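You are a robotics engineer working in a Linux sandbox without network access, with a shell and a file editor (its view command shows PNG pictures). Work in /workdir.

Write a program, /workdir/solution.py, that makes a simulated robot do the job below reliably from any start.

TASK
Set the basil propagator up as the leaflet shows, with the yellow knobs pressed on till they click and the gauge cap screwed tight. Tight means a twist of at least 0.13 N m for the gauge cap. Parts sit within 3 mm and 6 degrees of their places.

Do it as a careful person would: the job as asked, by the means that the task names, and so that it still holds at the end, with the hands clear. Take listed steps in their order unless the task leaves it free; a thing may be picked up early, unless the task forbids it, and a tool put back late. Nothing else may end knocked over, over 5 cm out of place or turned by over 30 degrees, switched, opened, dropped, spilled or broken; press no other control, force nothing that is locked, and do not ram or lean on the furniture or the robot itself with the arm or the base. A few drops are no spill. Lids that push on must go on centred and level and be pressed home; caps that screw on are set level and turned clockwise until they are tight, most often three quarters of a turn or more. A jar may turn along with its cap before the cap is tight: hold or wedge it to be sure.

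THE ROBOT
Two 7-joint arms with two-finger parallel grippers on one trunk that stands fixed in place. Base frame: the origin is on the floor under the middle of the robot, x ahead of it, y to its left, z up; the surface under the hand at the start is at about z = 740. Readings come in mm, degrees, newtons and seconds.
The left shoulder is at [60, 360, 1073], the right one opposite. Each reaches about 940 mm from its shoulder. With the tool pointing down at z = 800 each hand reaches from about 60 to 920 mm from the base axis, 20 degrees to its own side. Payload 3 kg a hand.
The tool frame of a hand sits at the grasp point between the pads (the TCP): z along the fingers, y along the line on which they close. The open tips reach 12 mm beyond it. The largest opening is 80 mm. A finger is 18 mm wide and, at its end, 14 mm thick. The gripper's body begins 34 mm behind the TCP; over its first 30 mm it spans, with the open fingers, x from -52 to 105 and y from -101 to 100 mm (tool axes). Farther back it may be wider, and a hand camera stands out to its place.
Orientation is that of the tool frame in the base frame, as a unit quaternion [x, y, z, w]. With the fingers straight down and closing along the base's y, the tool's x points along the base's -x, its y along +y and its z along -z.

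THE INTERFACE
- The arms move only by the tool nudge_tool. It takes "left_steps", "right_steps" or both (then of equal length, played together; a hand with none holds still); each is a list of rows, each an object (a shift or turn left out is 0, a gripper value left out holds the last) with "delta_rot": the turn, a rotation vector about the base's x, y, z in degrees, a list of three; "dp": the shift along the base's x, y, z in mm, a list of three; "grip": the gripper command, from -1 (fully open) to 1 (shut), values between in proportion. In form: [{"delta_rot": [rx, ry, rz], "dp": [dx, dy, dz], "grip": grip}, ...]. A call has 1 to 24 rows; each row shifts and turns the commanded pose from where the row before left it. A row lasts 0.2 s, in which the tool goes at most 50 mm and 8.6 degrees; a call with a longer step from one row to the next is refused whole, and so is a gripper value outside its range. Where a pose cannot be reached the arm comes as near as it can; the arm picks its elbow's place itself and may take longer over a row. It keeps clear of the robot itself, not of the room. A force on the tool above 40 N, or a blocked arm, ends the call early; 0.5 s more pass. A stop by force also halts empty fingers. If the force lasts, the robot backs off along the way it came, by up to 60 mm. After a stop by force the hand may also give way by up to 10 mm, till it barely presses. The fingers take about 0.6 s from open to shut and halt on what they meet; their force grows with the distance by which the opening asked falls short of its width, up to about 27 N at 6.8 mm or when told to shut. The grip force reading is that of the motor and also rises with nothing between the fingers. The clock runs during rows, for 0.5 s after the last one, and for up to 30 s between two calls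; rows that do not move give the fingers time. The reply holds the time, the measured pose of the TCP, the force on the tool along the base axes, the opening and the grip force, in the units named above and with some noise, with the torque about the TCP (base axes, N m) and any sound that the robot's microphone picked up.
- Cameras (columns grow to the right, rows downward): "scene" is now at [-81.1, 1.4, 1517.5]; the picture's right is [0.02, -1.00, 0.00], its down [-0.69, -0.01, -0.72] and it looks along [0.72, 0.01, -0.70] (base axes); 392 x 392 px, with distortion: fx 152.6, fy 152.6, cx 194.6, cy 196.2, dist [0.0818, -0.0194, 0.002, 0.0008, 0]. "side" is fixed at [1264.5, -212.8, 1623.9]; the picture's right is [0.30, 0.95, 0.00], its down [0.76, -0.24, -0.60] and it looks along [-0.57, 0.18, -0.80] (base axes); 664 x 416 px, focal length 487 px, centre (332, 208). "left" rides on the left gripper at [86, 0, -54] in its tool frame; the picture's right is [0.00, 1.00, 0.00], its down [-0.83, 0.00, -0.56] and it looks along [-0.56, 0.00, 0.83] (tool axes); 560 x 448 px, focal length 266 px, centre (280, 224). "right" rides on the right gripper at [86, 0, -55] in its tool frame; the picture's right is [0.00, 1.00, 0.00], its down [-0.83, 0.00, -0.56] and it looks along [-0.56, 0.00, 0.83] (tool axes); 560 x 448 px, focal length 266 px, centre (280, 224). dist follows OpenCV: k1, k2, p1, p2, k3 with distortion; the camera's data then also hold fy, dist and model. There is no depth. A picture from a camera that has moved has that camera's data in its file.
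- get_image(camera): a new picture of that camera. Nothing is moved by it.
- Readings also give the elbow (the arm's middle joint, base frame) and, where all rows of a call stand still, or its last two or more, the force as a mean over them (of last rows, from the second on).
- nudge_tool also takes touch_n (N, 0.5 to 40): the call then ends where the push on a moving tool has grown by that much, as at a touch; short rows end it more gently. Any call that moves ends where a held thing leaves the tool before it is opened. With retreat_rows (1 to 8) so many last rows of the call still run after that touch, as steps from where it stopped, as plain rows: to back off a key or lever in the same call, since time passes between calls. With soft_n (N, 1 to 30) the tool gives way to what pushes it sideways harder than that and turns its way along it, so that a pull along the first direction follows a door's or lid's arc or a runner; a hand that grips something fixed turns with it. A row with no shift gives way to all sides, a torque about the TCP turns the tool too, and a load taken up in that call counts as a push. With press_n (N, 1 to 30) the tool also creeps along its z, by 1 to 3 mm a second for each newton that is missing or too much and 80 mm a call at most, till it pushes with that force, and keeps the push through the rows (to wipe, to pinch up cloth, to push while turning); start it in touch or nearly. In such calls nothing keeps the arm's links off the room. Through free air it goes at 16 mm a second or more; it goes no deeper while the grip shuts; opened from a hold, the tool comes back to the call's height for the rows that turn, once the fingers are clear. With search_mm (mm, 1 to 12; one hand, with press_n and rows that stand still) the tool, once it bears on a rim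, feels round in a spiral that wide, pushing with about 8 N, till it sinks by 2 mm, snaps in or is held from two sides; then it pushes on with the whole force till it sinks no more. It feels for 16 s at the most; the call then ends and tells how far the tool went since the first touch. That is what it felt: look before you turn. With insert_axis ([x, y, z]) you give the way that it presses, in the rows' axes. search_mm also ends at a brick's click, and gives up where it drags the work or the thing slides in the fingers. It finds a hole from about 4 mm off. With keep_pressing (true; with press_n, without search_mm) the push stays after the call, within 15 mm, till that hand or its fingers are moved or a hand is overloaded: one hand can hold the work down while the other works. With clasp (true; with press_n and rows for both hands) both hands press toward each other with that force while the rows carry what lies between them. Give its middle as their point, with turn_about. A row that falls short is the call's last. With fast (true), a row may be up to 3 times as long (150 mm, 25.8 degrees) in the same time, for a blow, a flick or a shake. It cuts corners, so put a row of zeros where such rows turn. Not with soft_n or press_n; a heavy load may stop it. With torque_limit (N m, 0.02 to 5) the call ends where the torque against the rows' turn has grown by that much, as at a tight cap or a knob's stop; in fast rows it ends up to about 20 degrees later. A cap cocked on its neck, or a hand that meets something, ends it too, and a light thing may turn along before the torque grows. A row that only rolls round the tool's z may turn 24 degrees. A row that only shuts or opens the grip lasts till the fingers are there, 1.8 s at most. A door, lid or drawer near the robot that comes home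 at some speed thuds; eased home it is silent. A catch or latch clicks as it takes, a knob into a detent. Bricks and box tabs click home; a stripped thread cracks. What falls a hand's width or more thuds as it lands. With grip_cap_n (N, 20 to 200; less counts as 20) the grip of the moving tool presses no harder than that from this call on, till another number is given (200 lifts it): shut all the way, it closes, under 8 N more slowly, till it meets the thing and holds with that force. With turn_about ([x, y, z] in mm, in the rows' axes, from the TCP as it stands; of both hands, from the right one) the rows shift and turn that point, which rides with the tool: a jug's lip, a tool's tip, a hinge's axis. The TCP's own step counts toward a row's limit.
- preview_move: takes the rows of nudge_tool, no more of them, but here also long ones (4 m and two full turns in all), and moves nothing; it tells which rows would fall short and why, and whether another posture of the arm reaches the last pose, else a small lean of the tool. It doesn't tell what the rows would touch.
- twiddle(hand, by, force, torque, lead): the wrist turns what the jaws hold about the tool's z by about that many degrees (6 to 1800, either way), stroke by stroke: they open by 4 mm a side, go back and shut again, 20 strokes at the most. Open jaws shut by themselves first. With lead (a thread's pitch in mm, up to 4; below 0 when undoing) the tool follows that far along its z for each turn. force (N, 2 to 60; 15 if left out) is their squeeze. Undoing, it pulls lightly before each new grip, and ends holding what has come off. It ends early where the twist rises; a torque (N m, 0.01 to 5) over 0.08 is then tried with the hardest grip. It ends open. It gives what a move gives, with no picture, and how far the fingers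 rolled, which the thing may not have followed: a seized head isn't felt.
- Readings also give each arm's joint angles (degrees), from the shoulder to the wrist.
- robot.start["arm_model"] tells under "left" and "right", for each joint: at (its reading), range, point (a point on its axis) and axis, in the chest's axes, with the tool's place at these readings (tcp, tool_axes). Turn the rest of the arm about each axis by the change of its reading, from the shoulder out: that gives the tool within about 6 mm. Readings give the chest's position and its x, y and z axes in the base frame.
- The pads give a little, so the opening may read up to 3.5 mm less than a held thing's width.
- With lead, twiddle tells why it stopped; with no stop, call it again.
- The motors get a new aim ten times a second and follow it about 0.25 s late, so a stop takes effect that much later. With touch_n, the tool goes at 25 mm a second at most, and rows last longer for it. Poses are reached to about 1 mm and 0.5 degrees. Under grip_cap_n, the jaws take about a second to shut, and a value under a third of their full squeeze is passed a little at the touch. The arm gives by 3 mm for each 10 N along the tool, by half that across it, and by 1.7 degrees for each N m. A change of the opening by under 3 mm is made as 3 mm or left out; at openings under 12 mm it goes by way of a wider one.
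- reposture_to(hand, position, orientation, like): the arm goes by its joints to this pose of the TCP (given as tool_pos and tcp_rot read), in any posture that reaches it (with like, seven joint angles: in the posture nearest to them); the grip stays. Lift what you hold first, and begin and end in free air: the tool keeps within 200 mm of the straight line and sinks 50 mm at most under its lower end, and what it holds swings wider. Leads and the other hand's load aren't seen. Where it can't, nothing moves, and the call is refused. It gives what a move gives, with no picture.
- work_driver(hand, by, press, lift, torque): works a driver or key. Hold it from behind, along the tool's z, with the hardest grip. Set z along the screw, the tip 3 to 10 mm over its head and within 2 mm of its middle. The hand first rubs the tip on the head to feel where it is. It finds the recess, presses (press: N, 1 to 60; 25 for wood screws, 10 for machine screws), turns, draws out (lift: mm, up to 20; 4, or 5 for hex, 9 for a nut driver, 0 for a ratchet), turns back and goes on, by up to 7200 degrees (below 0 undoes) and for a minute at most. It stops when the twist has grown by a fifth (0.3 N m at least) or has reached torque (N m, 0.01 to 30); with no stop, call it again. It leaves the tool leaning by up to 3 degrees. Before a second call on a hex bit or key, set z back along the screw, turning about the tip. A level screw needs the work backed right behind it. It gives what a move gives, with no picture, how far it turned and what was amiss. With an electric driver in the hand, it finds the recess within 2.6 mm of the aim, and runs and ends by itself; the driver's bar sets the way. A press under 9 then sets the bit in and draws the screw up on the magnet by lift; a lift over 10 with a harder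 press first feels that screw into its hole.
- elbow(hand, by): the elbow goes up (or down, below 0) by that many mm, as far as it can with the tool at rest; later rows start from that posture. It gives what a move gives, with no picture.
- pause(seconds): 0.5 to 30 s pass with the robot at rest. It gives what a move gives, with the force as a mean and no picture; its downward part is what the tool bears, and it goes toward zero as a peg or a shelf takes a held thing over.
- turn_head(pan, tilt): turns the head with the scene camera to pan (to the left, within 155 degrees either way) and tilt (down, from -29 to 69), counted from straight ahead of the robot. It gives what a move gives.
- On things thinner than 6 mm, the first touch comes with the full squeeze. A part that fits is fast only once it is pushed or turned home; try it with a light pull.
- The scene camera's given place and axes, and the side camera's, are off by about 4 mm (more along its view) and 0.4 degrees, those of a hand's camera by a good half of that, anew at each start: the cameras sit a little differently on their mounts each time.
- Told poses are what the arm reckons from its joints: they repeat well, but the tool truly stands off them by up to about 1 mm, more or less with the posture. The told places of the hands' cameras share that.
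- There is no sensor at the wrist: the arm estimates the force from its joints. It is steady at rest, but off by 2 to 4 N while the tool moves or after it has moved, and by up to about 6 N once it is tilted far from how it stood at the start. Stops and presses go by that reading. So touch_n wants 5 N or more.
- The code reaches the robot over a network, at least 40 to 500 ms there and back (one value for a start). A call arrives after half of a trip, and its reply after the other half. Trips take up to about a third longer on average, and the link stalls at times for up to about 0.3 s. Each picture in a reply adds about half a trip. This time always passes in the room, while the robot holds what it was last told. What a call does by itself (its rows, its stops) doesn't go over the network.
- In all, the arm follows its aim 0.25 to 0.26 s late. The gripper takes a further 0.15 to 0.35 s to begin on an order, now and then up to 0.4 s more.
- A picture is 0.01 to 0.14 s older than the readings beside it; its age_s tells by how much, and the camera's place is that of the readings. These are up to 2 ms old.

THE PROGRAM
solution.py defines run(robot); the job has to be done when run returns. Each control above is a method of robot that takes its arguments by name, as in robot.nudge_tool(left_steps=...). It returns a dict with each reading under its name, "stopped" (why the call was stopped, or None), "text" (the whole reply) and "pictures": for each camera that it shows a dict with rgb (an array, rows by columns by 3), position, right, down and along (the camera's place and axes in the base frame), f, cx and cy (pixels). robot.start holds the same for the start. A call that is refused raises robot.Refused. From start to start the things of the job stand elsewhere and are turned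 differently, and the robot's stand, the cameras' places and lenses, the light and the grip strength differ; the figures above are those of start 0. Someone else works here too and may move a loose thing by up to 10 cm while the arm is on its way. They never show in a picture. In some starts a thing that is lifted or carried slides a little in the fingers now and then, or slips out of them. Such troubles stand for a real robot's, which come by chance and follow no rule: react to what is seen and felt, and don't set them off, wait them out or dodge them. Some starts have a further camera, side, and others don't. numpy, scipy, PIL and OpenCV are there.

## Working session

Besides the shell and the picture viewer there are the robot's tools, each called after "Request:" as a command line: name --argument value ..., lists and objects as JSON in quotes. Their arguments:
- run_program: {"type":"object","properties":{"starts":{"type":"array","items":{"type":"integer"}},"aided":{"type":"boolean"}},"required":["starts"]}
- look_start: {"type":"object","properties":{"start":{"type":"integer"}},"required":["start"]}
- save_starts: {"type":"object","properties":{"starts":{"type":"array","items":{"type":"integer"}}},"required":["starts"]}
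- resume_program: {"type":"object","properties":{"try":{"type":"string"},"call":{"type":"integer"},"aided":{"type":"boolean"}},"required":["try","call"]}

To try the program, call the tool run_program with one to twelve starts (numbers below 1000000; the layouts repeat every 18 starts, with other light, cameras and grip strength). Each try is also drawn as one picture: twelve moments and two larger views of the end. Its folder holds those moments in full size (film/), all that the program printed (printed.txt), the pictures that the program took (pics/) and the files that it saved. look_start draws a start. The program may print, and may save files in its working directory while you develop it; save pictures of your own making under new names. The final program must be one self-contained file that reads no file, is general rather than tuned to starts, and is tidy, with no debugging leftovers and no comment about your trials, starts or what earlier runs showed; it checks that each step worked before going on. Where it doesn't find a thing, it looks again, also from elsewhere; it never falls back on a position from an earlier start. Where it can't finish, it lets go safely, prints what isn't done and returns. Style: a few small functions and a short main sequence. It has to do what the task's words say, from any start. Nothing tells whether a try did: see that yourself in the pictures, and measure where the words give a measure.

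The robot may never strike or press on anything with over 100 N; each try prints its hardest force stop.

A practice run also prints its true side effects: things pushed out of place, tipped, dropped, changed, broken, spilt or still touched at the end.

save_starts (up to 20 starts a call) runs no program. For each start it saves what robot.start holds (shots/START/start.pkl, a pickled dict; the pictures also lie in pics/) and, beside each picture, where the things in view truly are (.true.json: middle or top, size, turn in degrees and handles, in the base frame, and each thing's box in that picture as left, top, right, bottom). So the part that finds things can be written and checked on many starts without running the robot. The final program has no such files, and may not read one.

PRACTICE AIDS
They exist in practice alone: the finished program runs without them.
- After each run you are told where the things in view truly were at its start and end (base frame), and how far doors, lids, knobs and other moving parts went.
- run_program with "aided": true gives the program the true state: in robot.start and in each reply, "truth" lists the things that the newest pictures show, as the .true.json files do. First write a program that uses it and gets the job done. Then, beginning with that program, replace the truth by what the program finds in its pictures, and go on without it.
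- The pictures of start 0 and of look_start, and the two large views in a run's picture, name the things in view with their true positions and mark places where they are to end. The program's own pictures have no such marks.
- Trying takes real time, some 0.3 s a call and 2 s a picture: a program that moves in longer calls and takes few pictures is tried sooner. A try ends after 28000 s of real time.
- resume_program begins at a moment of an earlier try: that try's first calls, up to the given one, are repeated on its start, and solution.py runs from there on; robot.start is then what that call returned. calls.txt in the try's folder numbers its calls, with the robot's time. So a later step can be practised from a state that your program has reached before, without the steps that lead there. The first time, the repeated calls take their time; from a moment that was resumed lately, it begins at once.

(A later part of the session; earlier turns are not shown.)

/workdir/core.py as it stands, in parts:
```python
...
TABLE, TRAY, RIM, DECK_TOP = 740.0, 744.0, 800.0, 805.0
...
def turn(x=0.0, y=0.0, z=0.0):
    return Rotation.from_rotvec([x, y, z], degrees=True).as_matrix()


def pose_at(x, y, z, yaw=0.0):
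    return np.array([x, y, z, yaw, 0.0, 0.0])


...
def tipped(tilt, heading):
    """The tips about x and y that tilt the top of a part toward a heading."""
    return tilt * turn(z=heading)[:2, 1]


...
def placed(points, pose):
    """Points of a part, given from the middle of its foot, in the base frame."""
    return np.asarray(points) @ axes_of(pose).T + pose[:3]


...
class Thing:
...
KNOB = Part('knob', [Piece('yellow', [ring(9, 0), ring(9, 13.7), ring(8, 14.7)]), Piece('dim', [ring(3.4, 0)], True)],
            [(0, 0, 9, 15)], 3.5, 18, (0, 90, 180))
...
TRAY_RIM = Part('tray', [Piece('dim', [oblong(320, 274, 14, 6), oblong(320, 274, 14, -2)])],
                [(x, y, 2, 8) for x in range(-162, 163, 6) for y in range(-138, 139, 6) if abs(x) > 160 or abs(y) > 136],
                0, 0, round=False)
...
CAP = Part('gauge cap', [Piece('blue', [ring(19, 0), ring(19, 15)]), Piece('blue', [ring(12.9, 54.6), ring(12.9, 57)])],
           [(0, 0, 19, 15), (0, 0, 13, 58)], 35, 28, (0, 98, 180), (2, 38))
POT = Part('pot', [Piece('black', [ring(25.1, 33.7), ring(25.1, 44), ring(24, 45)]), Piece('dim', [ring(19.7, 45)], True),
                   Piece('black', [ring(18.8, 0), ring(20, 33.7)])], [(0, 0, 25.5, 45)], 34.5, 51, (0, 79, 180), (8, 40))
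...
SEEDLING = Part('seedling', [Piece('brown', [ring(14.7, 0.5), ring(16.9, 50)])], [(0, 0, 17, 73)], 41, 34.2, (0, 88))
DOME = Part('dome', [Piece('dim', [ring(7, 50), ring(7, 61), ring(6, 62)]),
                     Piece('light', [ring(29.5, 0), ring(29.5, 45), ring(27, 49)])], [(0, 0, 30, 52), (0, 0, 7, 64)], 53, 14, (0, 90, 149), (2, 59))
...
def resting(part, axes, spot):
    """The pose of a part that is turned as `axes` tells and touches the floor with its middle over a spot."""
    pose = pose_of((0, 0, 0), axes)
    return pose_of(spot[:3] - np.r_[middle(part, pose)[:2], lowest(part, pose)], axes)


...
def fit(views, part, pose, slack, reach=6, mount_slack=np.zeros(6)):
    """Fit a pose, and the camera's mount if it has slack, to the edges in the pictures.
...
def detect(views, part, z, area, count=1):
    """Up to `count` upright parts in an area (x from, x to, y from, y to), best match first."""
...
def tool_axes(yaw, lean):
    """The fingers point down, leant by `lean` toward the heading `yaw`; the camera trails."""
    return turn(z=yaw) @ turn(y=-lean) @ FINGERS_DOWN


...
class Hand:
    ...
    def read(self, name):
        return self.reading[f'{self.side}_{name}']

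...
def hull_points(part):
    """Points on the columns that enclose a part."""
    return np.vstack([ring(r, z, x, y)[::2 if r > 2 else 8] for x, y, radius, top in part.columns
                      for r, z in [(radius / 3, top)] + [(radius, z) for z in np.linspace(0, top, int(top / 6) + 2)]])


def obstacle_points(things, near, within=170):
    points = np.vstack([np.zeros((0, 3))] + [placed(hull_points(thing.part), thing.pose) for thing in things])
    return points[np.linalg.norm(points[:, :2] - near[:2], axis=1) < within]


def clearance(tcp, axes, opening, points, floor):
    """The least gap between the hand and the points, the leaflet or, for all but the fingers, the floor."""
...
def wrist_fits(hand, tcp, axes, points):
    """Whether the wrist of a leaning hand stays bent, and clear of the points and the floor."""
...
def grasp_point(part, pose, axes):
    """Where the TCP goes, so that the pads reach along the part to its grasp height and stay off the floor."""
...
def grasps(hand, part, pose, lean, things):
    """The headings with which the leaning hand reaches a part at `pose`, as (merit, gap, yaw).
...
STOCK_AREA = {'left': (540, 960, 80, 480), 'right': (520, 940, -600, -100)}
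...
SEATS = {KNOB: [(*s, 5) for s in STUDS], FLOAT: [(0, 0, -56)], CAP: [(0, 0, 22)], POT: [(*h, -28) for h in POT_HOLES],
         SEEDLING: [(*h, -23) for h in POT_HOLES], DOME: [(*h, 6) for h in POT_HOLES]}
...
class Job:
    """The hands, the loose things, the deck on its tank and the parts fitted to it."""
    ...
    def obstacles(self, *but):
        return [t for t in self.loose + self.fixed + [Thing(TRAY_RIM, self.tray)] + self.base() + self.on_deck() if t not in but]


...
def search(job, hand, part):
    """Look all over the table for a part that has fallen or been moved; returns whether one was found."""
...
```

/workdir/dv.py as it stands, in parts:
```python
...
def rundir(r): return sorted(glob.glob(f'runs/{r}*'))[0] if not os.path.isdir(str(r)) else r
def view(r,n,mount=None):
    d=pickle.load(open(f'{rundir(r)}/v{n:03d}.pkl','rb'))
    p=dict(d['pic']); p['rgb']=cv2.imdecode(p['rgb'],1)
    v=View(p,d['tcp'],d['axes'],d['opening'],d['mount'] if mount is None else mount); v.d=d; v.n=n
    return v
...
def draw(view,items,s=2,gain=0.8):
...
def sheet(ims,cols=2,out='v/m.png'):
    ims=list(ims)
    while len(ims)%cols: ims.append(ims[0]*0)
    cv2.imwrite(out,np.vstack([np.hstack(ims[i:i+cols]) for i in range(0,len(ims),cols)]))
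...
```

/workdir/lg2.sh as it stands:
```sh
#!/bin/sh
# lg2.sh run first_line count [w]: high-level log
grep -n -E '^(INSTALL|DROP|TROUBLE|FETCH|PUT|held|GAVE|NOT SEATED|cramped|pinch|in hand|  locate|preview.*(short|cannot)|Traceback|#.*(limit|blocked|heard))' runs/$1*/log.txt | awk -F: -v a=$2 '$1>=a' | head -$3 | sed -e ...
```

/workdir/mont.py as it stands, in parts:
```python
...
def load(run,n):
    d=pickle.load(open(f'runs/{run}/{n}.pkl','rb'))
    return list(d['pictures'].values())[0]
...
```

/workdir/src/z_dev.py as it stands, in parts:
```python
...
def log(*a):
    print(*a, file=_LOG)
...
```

```bash
cd /workdir; python3 ev.py 029 dome 7; ./lg2.sh 029_start240 884 16 130; sed -n '884,925p' runs/029_start240/log.txt | grep -E '^#|fit' | sed -e 's/  */ /g' | cut -c1-170 | head -24
```

```text
238 dome F(745,-389 t0 l0 y-2 g9)@951 T:DROP F(644,-391 t0 l0 y-3 g9)@1027 
238 dome F(754,-387 t91 l25 y4 g26)@1119 P(m39 590,-394 y6 l-63) F(588,-394 t0 l0 y-4 g9)@1158 T:DROP F(797,-302 t147 l0 y0 g-99)@1208 T:cannot be reached F(797,-302 t147 l0 y0 g-99)@1225 ..+6 GAVE UP
239 dome F(779,-429 t0 l0 y-5 g9)@977 T:DROP F(620,-441 t0 l0 y-8 g9)@1039 
239 dome F(856,-423 t0 l6 y-4 g9)@1085 T:DROP F(587,-326 t92 l-35 y82 g18)@1149 P(m5 826,-223 y118 l-31) F(869,-276 t91 l25 y-62 g15)@1193 P(m36 625,-443 y-58 l-63) F(624,-441 t0 l0 y-8 g9)@1232 
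239 dome F(669,-340 t147 l0 y0 g-99)@1280 T:cannot be reached F(669,-340 t147 l0 y0 g-99)@1296 T:cannot be reached F(669,-340 t147 l0 y0 g-99)@1312 T:cannot be reached F(669,-340 t147 l0 y0 g-99)@1328 ..+4 GAVE UP
240 dome F(843,-491 t0 l0 y-10 g9)@2051 T:the fingers did not close on F(845,-492 t0 l0 y-10 g9)@2099 
240 dome F(689,-483 t0 l0 y-11 g9)@2198 T:DROP F(611,-478 t0 l0 y-12 g9)@2248 
240 dome F(785,-445 t147 l0 y0 g-99)@2296 T:cannot be reached F(785,-445 t147 l0 y0 g-99)@2312 T:cannot be reached F(785,-445 t147 l0 y0 g-99)@2328 T:cannot be reached F(785,-445 t147 l0 y0 g-99)@2344 ..+4 GAVE UP
242 dome F(769,-281 t0 l0 y6 g9)@1467 T:DROP F(842,-449 t0 l0 y-6 g9)@1520 
242 dome F(765,-447 t0 l0 y-7 g9)@1568 T:DROP F(683,-445 t0 l0 y-8 g9)@1635 
242 dome F(924,-267 t137 l0 y0 g-99)@1686 T:cannot be reached F(924,-267 t137 l0 y0 g-99)@1704 T:cannot be reached F(924,-267 t137 l0 y0 g-99)@1722 T:cannot be reached F(924,-267 t137 l0 y0 g-99)@1740 ..+4 GAVE UP
242 dome F(924,-267 t137 l0 y0 g-99)@1780 T:cannot be reached F(924,-267 t137 l0 y0 g-99)@1798 T:cannot be reached F(924,-267 t137 l0 y0 g-99)@1816 T:cannot be reached F(924,-267 t137 l0 y0 g-99)@1834 ..+4 GAVE UP
243 dome F(770,-486 t0 l0 y-10 g9)@1012 T:DROP F(687,-483 t0 l0 y-11 g9)@1075 
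243 dome F(615,-477 t0 l0 y-12 g9)@1121 T:DROP F(848,-490 t0 l6 y-9 g9)@1234 
243 dome F(690,-391 t90 l-25 y20 g45)@1282 P(m9 610,-359 y107 l-25) F(607,-430 t91 l30 y-75 g15)@1322 P(m39 622,-399 y-73 l-62) F(620,-394 t0 l0 y-4 g9)@1362 T:DROP F(887,-409 t89 l30 y-3 g18)@1487 ..+2 F(622,-394 t0 l0 y-4 g9)@1530
243 dome T:no dome is to be found T:no dome is to be found T:no dome is to be found T:no dome is to be found T:no dome is to be found GAVE UP 
244 dome F(582,-215 t0 l0 y16 g9)@1242 T:DROP CRASH 
245 dome F(623,-264 t0 l0 y10 g9)@895 T:DROP F(796,-415 t0 l0 y-4 g9)@945 
245 dome F(642,-432 t0 l0 y-7 g9)@1040 T:DROP F(700,-249 t147 l0 y0 g-99)@1132 T:cannot be reached F(700,-249 t147 l0 y0 g-99)@1205 T:cannot be reached F(700,-249 t147 l0 y0 g-99)@1267 ..+4 GAVE UP
245 dome F(700,-249 t147 l0 y0 g-99)@1417 T:cannot be reached F(700,-249 t147 l0 y0 g-99)@1433 T:cannot be reached F(700,-249 t147 l0 y0 g-99)@1449 T:cannot be reached F(700,-249 t147 l0 y0 g-99)@1465 ..+4 GAVE UP
246 dome F(846,-435 t0 l0 y-5 g9)@1463 T:DROP F(769,-432 t0 l0 y-6 g9)@1513 
246 dome F(692,-429 t0 l0 y-6 g9)@1559 T:DROP F(614,-426 t0 l0 y-7 g9)@1608 
246 dome F(857,-410 t89 l30 y6 g17)@1659 P(m39 619,-430 y3 l-58) F(618,-430 t0 l0 y-7 g9)@1700 T:DROP F(829,-461 t91 l30 y-8 g16)@1748 P(m39 623,-348 y-29 l-62) F(620,-347 t0 l0 y1 g9)@1789 
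246 dome F(837,-231 t90 l0 y0 g-99)@1836 T:cannot be reached F(837,-231 t90 l0 y0 g-99)@1852 T:cannot be reached F(837,-231 t90 l0 y0 g-99)@1868 T:cannot be reached F(837,-231 t90 l0 y0 g-99)@1884 ..+4 GAVE UP
247 dome F(600,-420 t0 l0 y-6 g9)@2820 T:DROP F(696,-431 t0 l0 y-6 g9)@2894 
247 dome F(597,-428 t90 l-45 y-13 g20)@3033 P(m35 603,-424 y-56 l31) F(599,-411 t0 l0 y-5 g9)@3072 
884:FETCH seedling [20. -11.8 0. 0.] [619.5 -273.2 756.7 -0. -15.4 -74.1]
897:cramped False short 14.46
899:held 33.4 0.1
901:pinch 0 0.9 33.4
909:in hand [3.5 0.5 8.5] [-0.7 -1.1] 0.8
913:held 33.4 0.0
915:pinch 0 1.0 33.4
923:in hand [3.6 0.2 9.1] [-0.3 -1.3] 0.77
927:held 33.4 0.1
929:pinch 0 0.8 33.4
937:in hand [3.3 0.4 8.6] [-0.2 -2.2] 0.78
941:held 33.4 0.1
943:pinch 0 1.1 33.4
951:in hand [3.3 0.3 8.6] [-0. -2.] 0.78
955:held 32.5 0.2
957:pinch 0.7 0.9 32.5
#590 897.9 nudge r n1 [598.0, -41.0, 910.1] F [-0.8, -0.2, 0.4] Tz 0.02 w 44.5 
#591 900.7 nudge r n11 [596.0, -267.7, 909.9] F [-1.7, 0.5, 0.2] Tz -0.06 w 44.5 
 fit seedling v[123] -> [ 619.5 -273.4 756.7 -0. -15.4 -74.1] d [ 0. -0.1 0. 0. 0. 0. ] m 0.85 
#594 906.6 nudge r n20 [575.7, -263.7, 910.6] F [-0.6, 2.2, 0.6] Tz -0.08 w 44.5 
#595 907.8 nudge r n3 [576.5, -264.2, 834.9] F [-1.4, 0.2, 0.9] Tz 0.25 w 44.5 
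 fit seedling v[123, 124] -> [ 619.6 -273.3 757.2 -0. -15.4 -74.1] d [0.1 0.1 0.5 0. 0. 0. ] m 0.82 
 fit seedling v[124] -> [ 619.7 -273.2 757.2 -0. -15.4 -74.1] d [0.1 0.1 0. 0. 0. 0. ] m 0.78 
#598 910.7 nudge r n4 [575.7, -264.4, 811.6] F [-1.3, -0.1, 2.1] Tz 0.12 w 44.5 
#599 913.3 nudge r n13 {'touch_n': 6} [576.0, -264.4, 786.1] F [-0.1, -0.9, 1.0] Tz 0.06 w 44.5 stopped in row 10 (right hand): the force on the tool changed by as much a
#600 914.1 nudge r n1 [575.9, -264.4, 787.2] F [-0.4, -0.6, 0.5] Tz 0.11 w 44.5 
#601 915.2 nudge r n1 [575.9, -264.4, 787.2] F [-0.5, -0.5, 0.5] Tz 0.11 w 33.4 
#602 916.9 nudge r n5 [575.9, -264.4, 787.2] F [-0.3, -0.5, 0.5] Tz 0.1 w 33.4 
#603 917.6 nudge r n1 [576.0, -265.0, 796.9] F [-0.3, -1.6, 0.8] Tz -0.06 w 33.4 
 fit seedling v[125] -> [ 620. -274.2 770.3 -11.6 -15.6 -76.4] d [-0. -0. -2. 0. -0.1 -1.7] m 0.08 
 fit seedling v[125] -> [ 620. -274.3 768. -11.6 -14.5 -74.2] d [ 0. -0.1 0.7 0. 1. 0.4] m 0.08 
 fit seedling v[125] -> [ 619.7 -273.6 758.2 -11.6 -16.3 -75.8] d [-0.3 0.5 -5.2 0. -0.7 -1.1] m 0.80 
 fit seedling v[125] -> [ 619.8 -273.6 758.1 -11.6 -16.3 -75.7] d [-0.2 0.5 -1.3 0. -0.7 -1.1] m 0.79 
 fit seedling v[125] -> [ 619.9 -273.7 758. -11.6 -16.3 -75.7] d [-0.1 0.5 2.7 0. -0.7 -1. ] m 0.79 
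#606 920.2 nudge r n1 [576.0, -264.8, 796.9] F [-0.7, -2.1, 1.3] Tz -0.06 w 43.5 
#607 921.0 nudge r n1 [575.4, -264.5, 786.9] F [-1.4, -0.1, 1.8] Tz 0.18 w 43.5 
#608 922.0 nudge r n1 [575.3, -264.5, 787.0] F [-1.6, -0.1, 1.8] Tz 0.16 w 33.4 
#609 923.6 nudge r n5 [575.3, -264.5, 787.0] F [-1.5, -0.1, 1.9] Tz 0.16 w 33.4 
#610 924.4 nudge r n1 [576.1, -264.6, 797.1] F [-1.2, 0.3, 0.5] Tz -0.21 w 33.4 
 fit seedling v[126] -> [ 620.6 -273.9 774. -11.8 -15.3 -73.4] d [ 0. -0. 1.4 0. 0.2 1.1] m 0.09 
```

```bash
cd /workdir; cat > pt.py <<'E'
import sys,glob,re,math
# every put-down: plan, state at release, outcome
for f in sorted(glob.glob(f'runs/{sys.argv[1]}*/log.txt')):
    part=None; put=None; n=0
    for i,l in enumerate(open(f),1):
        if l.startswith('FETCH'): part=re.match(r'FETCH (.*?) \[',l)[1]; pl=float(l.split('[')[1].split()[0]); t0=[float(x) for x in l.split('[')[2].strip(' ]\n').split()]; ih=''
        if l.startswith('in hand'): ih=re.sub(' +',' ',l[8:].strip())
        if l.startswith('PUT'): put=[float(x) for x in re.findall(r'-?\d+\.?\d*',l)]
        if l.startswith('held at'): v=l.split(']')[1].split(); tilt,short=float(v[0]),float(v[2])
        if put and l.startswith('  locate'):
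            m=re.search(r'floor \S+ \[(.*?)\] (\S+) tilt (\d+)',l); p=[float(x) for x in m[1].split()]
            if part in sys.argv[2:] and (math.hypot(*t0[4:])>8):
                print(f.split('/')[1][9:],i,part,f'pick l{pl:.0f} put {put[1]:.0f},{put[2]:.0f},{put[3]:.0f} y{put[4]:.0f} l{put[5]:.0f} tilt {tilt:.0f} short {short:.1f} -> t{m[3]} m{m[2]} moved {math.hypot(p[0]-put[6],p[1]-put[7]):.0f}',ih)
            put=None
E
python3 pt.py 029 seedling; python3 pt.py 029 dome pot
```

```text
238 795 seedling pick l-5 put 569,-234,767 y204 l-5 tilt 87 short -0.2 -> t87 m0.88 moved 26 [ 1.1 -0.1 -1.2] [1.6 1.7] 0.72
238 844 seedling pick l20 put 588,-228,791 y-16 l-64 tilt 3 short 0.5 -> t0 m0.86 moved 8 [-1. -0.3 -0.9] [1.9 1.8] 0.93
239 624 seedling pick l-15 put 600,-290,766 y59 l-15 tilt 87 short -0.1 -> t89 m0.28 moved 74 [ 1.2 0.1 -1. ] [-1.1 1.5] 0.8
239 784 seedling pick l10 put 688,-268,792 y-62 l-62 tilt 15 short 11.5 -> t0 m0.86 moved 8 [ 0.4 -0.8 -0.2] [-1.5 -0.2] 0.75
240 713 seedling pick l25 put 777,-320,792 y-87 l-55 tilt 7 short 0.4 -> t0 m0.84 moved 15 [-0.9 -0.1 -0.5] [0.8 0.5] 0.69
240 825 seedling pick l25 put 777,-321,792 y-87 l-55 tilt 8 short 0.6 -> t0 m0.89 moved 6 [-0.6 -0.2 -0.7] [1.3 1. ] 0.82
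242 695 seedling pick l0 put 767,-264,765 y-84 l0 tilt 87 short 0.2 -> t86 m0.94 moved 24 [ 0.8 0.1 -0.9] [0.5 0.2] 0.85
242 758 seedling pick l25 put 769,-284,791 y-84 l-55 tilt 6 short 0.8 -> t0 m0.87 moved 3 [0.2 0.1 0.1] [0.2 0.3] 0.74
242 973 seedling pick l20 put 613,-278,791 y-41 l-60 tilt 7 short -0.3 -> t0 m0.89 moved 1 [ 0.3 -0.1 0.5] [0.1 1.4] 0.82
243 885 seedling pick l-20 put 764,-312,764 y153 l-20 tilt 87 short 0.1 -> t86 m0.93 moved 25 [ 1.4 -0.1 1.6] [-2.2 1.7] 0.57
243 955 seedling pick l25 put 629,-314,790 y-25 l-59 tilt 2 short 0.5 -> t0 m0.85 moved 9 [-0.5 -0. -0.9] [1. 0.6] 0.37
244 632 seedling pick l15 put 586,-216,792 y-15 l-53 tilt 2 short 0.2 -> t88 m0.17 moved 20 [0.5 0.1 2.3] [ 1.2 -0.3] 0.25
244 847 seedling pick l25 put 815,-214,792 y141 l-55 tilt 7 short 0.3 -> t94 m0.23 moved 54 [-0.1 -0.1 0.1] [0.7 0.8] 0.5
244 935 seedling pick l5 put 802,-203,766 y-39 l5 tilt 87 short 0.9 -> t87 m0.9 moved 27 [ 0.2 -0.3 -0.1] [-1. 1.3] 0.77
244 986 seedling pick l25 put 815,-214,792 y141 l-55 tilt 7 short -0.6 -> t0 m0.85 moved 1 [-1.1 -0.1 -0.4] [ 0.4 -1. ] 0.65
244 1134 seedling pick l-20 put 735,-234,767 y82 l-16 tilt 90 short 0.1 -> t87 m0.93 moved 25 [ 1. -0.4 0.4] [-0.3 -0.3] 0.81
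244 1185 seedling pick l25 put 815,-214,792 y141 l-55 tilt 7 short 0.2 -> t0 m0.87 moved 6 [-1. 0.1 -0.8] [-0.5 -1.2] 0.68
245 766 seedling pick l0 put 762,-242,767 y159 l0 tilt 87 short 0.2 -> t85 m0.93 moved 26 [-0.1 -0.4 -1.6] [ 0.1 -0.3] 0.64
245 837 seedling pick l25 put 779,-252,791 y-81 l-59 tilt 2 short 0.7 -> t0 m0.89 moved 1 [-0.6 0.1 0.3] [-0.8 -0.2] 0.68
246 1207 seedling pick l0 put 623,-263,791 y-20 l-64 tilt 6 short 0.1 -> t0 m0.8 moved 4 [ 0.9 -0.8 4. ] [1.9 5.6] 0.44
247 1233 seedling pick l-25 put 838,-264,765 y136 l-25 tilt 88 short 0.6 -> t87 m0.88 moved 24 [ 2. -0.1 -1.4] [-0.4 2.9] 0.74
247 1295 seedling pick l25 put 776,-272,792 y-83 l-55 tilt 7 short -0.0 -> t84 m0.16 moved 35 [-0.3 0.1 -0. ] [-0.6 0.9] 0.58
247 1345 seedling pick l20 put 622,-254,790 y-39 l-64 tilt 3 short -0.3 -> t87 m0.76 moved 18 [-0.3 -0.1 -0.5] [-0.1 1.2] 0.72
238 1157 dome pick l25 put 590,-394,812 y6 l-63 tilt 3 short 0.5 -> t0 m0.96 moved 1 
239 1190 dome pick l-35 put 826,-223,781 y118 l-31 tilt 88 short 0.8 -> t91 m0.84 moved 33 
239 1230 dome pick l25 put 625,-443,811 y-58 l-63 tilt 2 short 0.1 -> t0 m0.94 moved 1 
243 462 pot pick l-5 put 781,-299,778 y93 l-9 tilt 77 short 0.3 -> t80 m0.8 moved 21 
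243 505 pot pick l25 put 782,-318,793 y93 l-55 tilt 1 short 1.6 -> t0 m0.95 moved 2 
243 1320 dome pick l-25 put 610,-359,778 y107 l-25 tilt 90 short 0.2 -> t91 m0.81 moved 38 
243 1361 dome pick l30 put 622,-399,811 y-73 l-62 tilt 1 short 2.0 -> t0 m0.9 moved 0 
243 1529 dome pick l30 put 624,-394,811 y7 l-58 tilt 1 short 3.2 -> t0 m0.9 moved 2 
246 410 pot pick l-5 put 856,-273,794 y136 l-65 tilt 19 short 1.2 -> t0 m0.86 moved 13 
246 1698 dome pick l30 put 619,-430,812 y3 l-58 tilt 2 short 2.1 -> t0 m0.95 moved 2 
246 1787 dome pick l30 put 623,-348,811 y-29 l-62 tilt 2 short 0.6 -> t0 m0.88 moved 2 
247 507 pot pick l5 put 854,-281,795 y116 l-59 tilt 15 short 0.6 -> t0 m0.88 moved 13 
247 3071 dome pick l-45 put 603,-424,817 y-56 l31 tilt 14 short 2.3 -> t0 m0.93 moved 7 
```

```bash
cd /workdir; ./lg2.sh 029_start247 520 24 150; grep -n -m3 -A2 'FETCH dome.*-99' runs/029_start238/log.txt | cut -c1-200 | head -5; grep -n -B6 -m1 'FETCH dome.*-99' runs/029_start238/log.txt | cut -c1-250
```

```text
522:cramped False short -0.03
524:held 47.9 14.2
527:DROP pot [858.8 -266.6 841.4 6.5 1.8 -12.1]
530:TROUBLE dropped on purpose 597.7
537:NOT SEATED None
552: locate pot v[80] floor 744.0 [982.6 130.1 766. 0. -2.6 -74.4] 0.44 tilt 74 low 747.9
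553: locate pot v[80] floor 805.0 [602.5 -82.9 821.5 0. 72.7 -45.9] 0.35 tilt 86 low 798.8
556: locate pot v[81] floor 744.0 [738.4 -170.4 760.9 -0. -78.2 -12.6] 0.92 tilt 79 low 742.5
566: locate pot v[82, 83, 84, 85] floor 744.0 [740.9 -166.8 757.6 -0. -78.3 -10.7] 0.59 tilt 79 low 739.2
567: locate pot v[81] floor 805.0 [703.5 -157.7 825.2 0. -2.2 77.5] 0.25 tilt 78 low 806.8
571: locate pot v[86] floor 744.0 [958. -28.2 747.7 0. -2.1 1.3] 0.49 tilt 2 low 746.9
572: locate pot v[86] floor 805.0 [559.3 -120.7 800.9 0. -0.9 16.9] 0.24 tilt 17 low 795.5
575: locate pot v[87] floor 744.0 [988.7 115.7 763.5 0. -31.3 -73.3] 0.64 tilt 80 low 744.9
585: locate pot v[88, 89, 90, 91] floor 744.0 [967.5 154.4 764.7 0. 65. -37.1] 0.32 tilt 75 low 746.6
586: locate pot v[87] floor 805.0 [558.7 -97.1 799.9 0. 0.9 11.5] 0.37 tilt 12 low 796.1
590: locate pot v[92] floor 744.0 [943.2 123.9 769.6 -141.7 -35.7 102.8] 0.61 tilt 109 low 731.7
600: locate pot v[93, 94, 95, 96] floor 744.0 [967.2 154.5 765.1 0. 66.5 -36.3] 0.3 tilt 76 low 747.0
601: locate pot v[92] floor 805.0 [726.5 -138. 824.7 0. 75.3 -3.5] 0.45 tilt 75 low 806.6
605: locate pot v[97] floor 744.0 [938.8 134.8 762.9 -0. 44.2 58.2] 0.57 tilt 73 low 744.9
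615: locate pot v[98, 99, 100, 101] floor 744.0 [967.7 154.2 764.6 0. 65.2 -37.2] 0.3 tilt 75 low 746.5
616: locate pot v[97] floor 805.0 [604.9 -129.9 822.5 0. -80.4 -45.5] 0.34 tilt 92 low 795.7
617:TROUBLE no pot is to be found 757.4
624:NOT SEATED None
640: locate pot v[105] floor 744.0 [978.2 126.7 767.3 0. -1.2 -75.2] 0.45 tilt 75 low 749.1
1208:FETCH dome [  0.   0.   0. -99.] [ 796.7 -301.9  799.5    0.    -7.1 -147.3]
1209-TROUBLE the dome cannot be reached 1273.4
1210-#839 1279.9 nudge r n1  [794.3, -326.0, 910.0] F [0.9, 0.1, -0.6] Tz -0.12 w 48.8 
--
1225:FETCH dome [  0.   0.   0. -99.] [ 796.7 -301.9  799.5    0.    -7.1 -147.3]
1202-  look 163 right tcp [ 759.7 -325.7  909.7] yaw 55 lean 10 w 37.6
1203-#834 1272.2 nudge r n15  [794.4, -325.9, 909.9] F [1.0, 0.3, -0.7] Tz -0.13 w 37.6 
1204-  look 164 right tcp [ 794.3 -325.9  910.1] yaw 125 lean 10 w 37.6
1205-  locate dome v[161, 162, 163, 164] floor 744.0 [ 796.7 -301.9  799.5    0.    -7.1 -147.3] 0.76 tilt 147 low 743.7
1206-preview [ 787.3 -301.1  787.4] 0 0 every row is in reach
1207-preview [ 787.3 -301.1  787.4] 0 0 every row is in reach
1208:FETCH dome [  0.   0.   0. -99.] [ 796.7 -301.9  799.5    0.    -7.1 -147.3]
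```

```bash
cd /workdir; cat > tq.py <<'E'
import pickle, glob, core
from core import *
np.set_printoptions(precision=1,suppress=True,linewidth=170)
core.log=lambda *a: None
class Fake:
    def __init__(s): s.start=pickle.load(open(sorted(glob.glob('shots/*/start.pkl'))[0],'rb'))
    def preview_move(s,**k): return {'text':'every row is in reach'}
def scene(deck_y=-40, x0=610):
    job=Job(Fake()); job.deck=pose_at(635,deck_y,RIM,90); job.tray=pose_at(730,deck_y+288,TRAY,0)
    job.fitted=[(p,o) for p in (KNOB,CAP,POT) for o in SEATS[p]]
    job.spots['right']=[np.array([x0+78*i,deck_y-225-83*j,TRAY]) for i in range(4) for j in range(3)]
    return job
def lying(part,x,y,heading,tilt=None,floor=TRAY):
    return Thing(part,resting(part,turn(*tipped(tilt or part.rests[1],heading)),np.array([x,y,floor])))
if __name__=='__main__':
    job=scene(); hand=job.right; t=lying(DOME,779,-301,180,147)
    for lean in (-30,0,20):
        for merit,gap,yaw in grasps(hand,DOME,t.pose,lean,job.obstacles()):
            axes=tool_axes(yaw,lean); tcp=grasp_point(DOME,t.pose,axes)
            body=placed(hull_points(DOME)[hull_points(DOME)[:,2]<2],t.pose)
            print(lean,round(merit,1),round(gap,1),round(yaw),tcp,wrist_fits(hand,tcp,axes,obstacle_points(job.obstacles(),t.pose,400)),clearance(tcp,axes,68,body,0))
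E
python3 tq.py
```

```text
-30 -99.0 -99.0 0 [ 789.  -301.   789.4] True 0.0
-30 6.2 50.0 180 [ 785.9 -301.   788.9] True 0.0
0 -99.0 -99.0 0 [ 786.3 -301.   787.8] True 0.0
0 6.2 50.0 180 [ 786.3 -301.   787.8] True 0.0
0 9.0 50.0 0 [ 786.3 -301.   787.8] True 0.0
20 -99.0 -99.0 0 [ 785.8 -301.   788.2] True 0.0
20 9.0 47.6 0 [ 785.8 -301.   788.2] True 0.0
```

```bash
cd /workdir; cat > t_rt.py <<'E'
from dv import *
import re
ims=[]
for r in sys.argv[1:]:
    log=open(rundir(r)+'/log.txt').read()
    for which in (0,-1):
        ns=re.findall(r'detect pot v\[(\d+), (\d+)\]',log)[which]
        vs=[view(r,int(n)) for n in ns]
        ps=np.array([q for p in (POT,SEEDLING,DOME) for q,m in detect(vs,p,TRAY,STOCK_AREA['right'],4)[:4] if m>.35])
        c=ps[:,:2].mean(0)
        guess=pose_at(*c,TRAY,0)
        pose,m=fit(vs,TRAY_RIM,guess,[20,20,0,5,0,0],20); pose,m=fit(vs,TRAY_RIM,pose,[10,10,0,3,0,0],8)
        print(r,ns,len(ps),c,pose,(pose[:3]-guess[:3])@turn(z=pose[3]),round(m,2))
    ims+=[draw(v,[(TRAY_RIM,pose)],1) for v in vs[:1]]
sheet(ims,3)
E
python3 t_rt.py 029_start236 029_start239 029_start243 029_start245 029_start247 029_start241
```

```text
029_start236 ('6', '7') 12 [ 735.3 -348.2] [ 736.3 -350.2  744.    -2.4    0.     0. ] [ 1.1 -1.9  0. ] 0.72
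029_start236 ('22', '23') 12 [ 734.6 -350.4] [ 735.1 -352.1  744.    -2.8    0.     0. ] [ 0.6 -1.8  0. ] 0.76
029_start239 ('6', '7') 12 [ 732.3 -347.4] [ 733.2 -349.   744.     4.4    0.     0. ] [ 0.7 -1.7  0. ] 0.75
029_start239 ('22', '23') 12 [ 734.  -348.1] [ 734.6 -349.8  744.     4.3    0.     0. ] [ 0.6 -1.8  0. ] 0.77
029_start243 ('6', '7') 12 [ 739.6 -402.9] [ 740.1 -404.7  744.    -3.5    0.     0. ] [ 0.7 -1.8  0. ] 0.59
029_start243 ('22', '23') 12 [ 735.7 -399.6] [ 736.6 -401.7  744.    -3.3    0.     0. ] [ 1. -2.  0.] 0.66
029_start245 ('6', '7') 12 [ 748.9 -335.5] [ 747.5 -337.5  744.     5.9    0.     0. ] [-1.7 -1.9  0. ] 0.55
029_start245 ('22', '23') 12 [ 748.  -335.9] [ 748.1 -337.8  744.     5.9    0.     0. ] [-0.1 -1.9  0. ] 0.6
029_start247 ('6', '7') 12 [ 727.7 -348.7] [ 727.7 -350.9  744.    -6.8    0.     0. ] [ 0.3 -2.1  0. ] 0.73
029_start247 ('22', '23') 12 [ 726.3 -350.2] [ 726.7 -352.3  744.    -6.7    0.     0. ] [ 0.7 -2.   0. ] 0.74
029_start241 ('6', '7') 12 [ 730.5 -294.9] [ 731.  -296.6  744.    -4.9    0.     0. ] [ 0.6 -1.7  0. ] 0.8
029_start241 ('22', '23') 12 [ 730.2 -295.5] [ 730.4 -297.4  744.    -5.     0.     0. ] [ 0.4 -1.8  0. ] 0.78
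```

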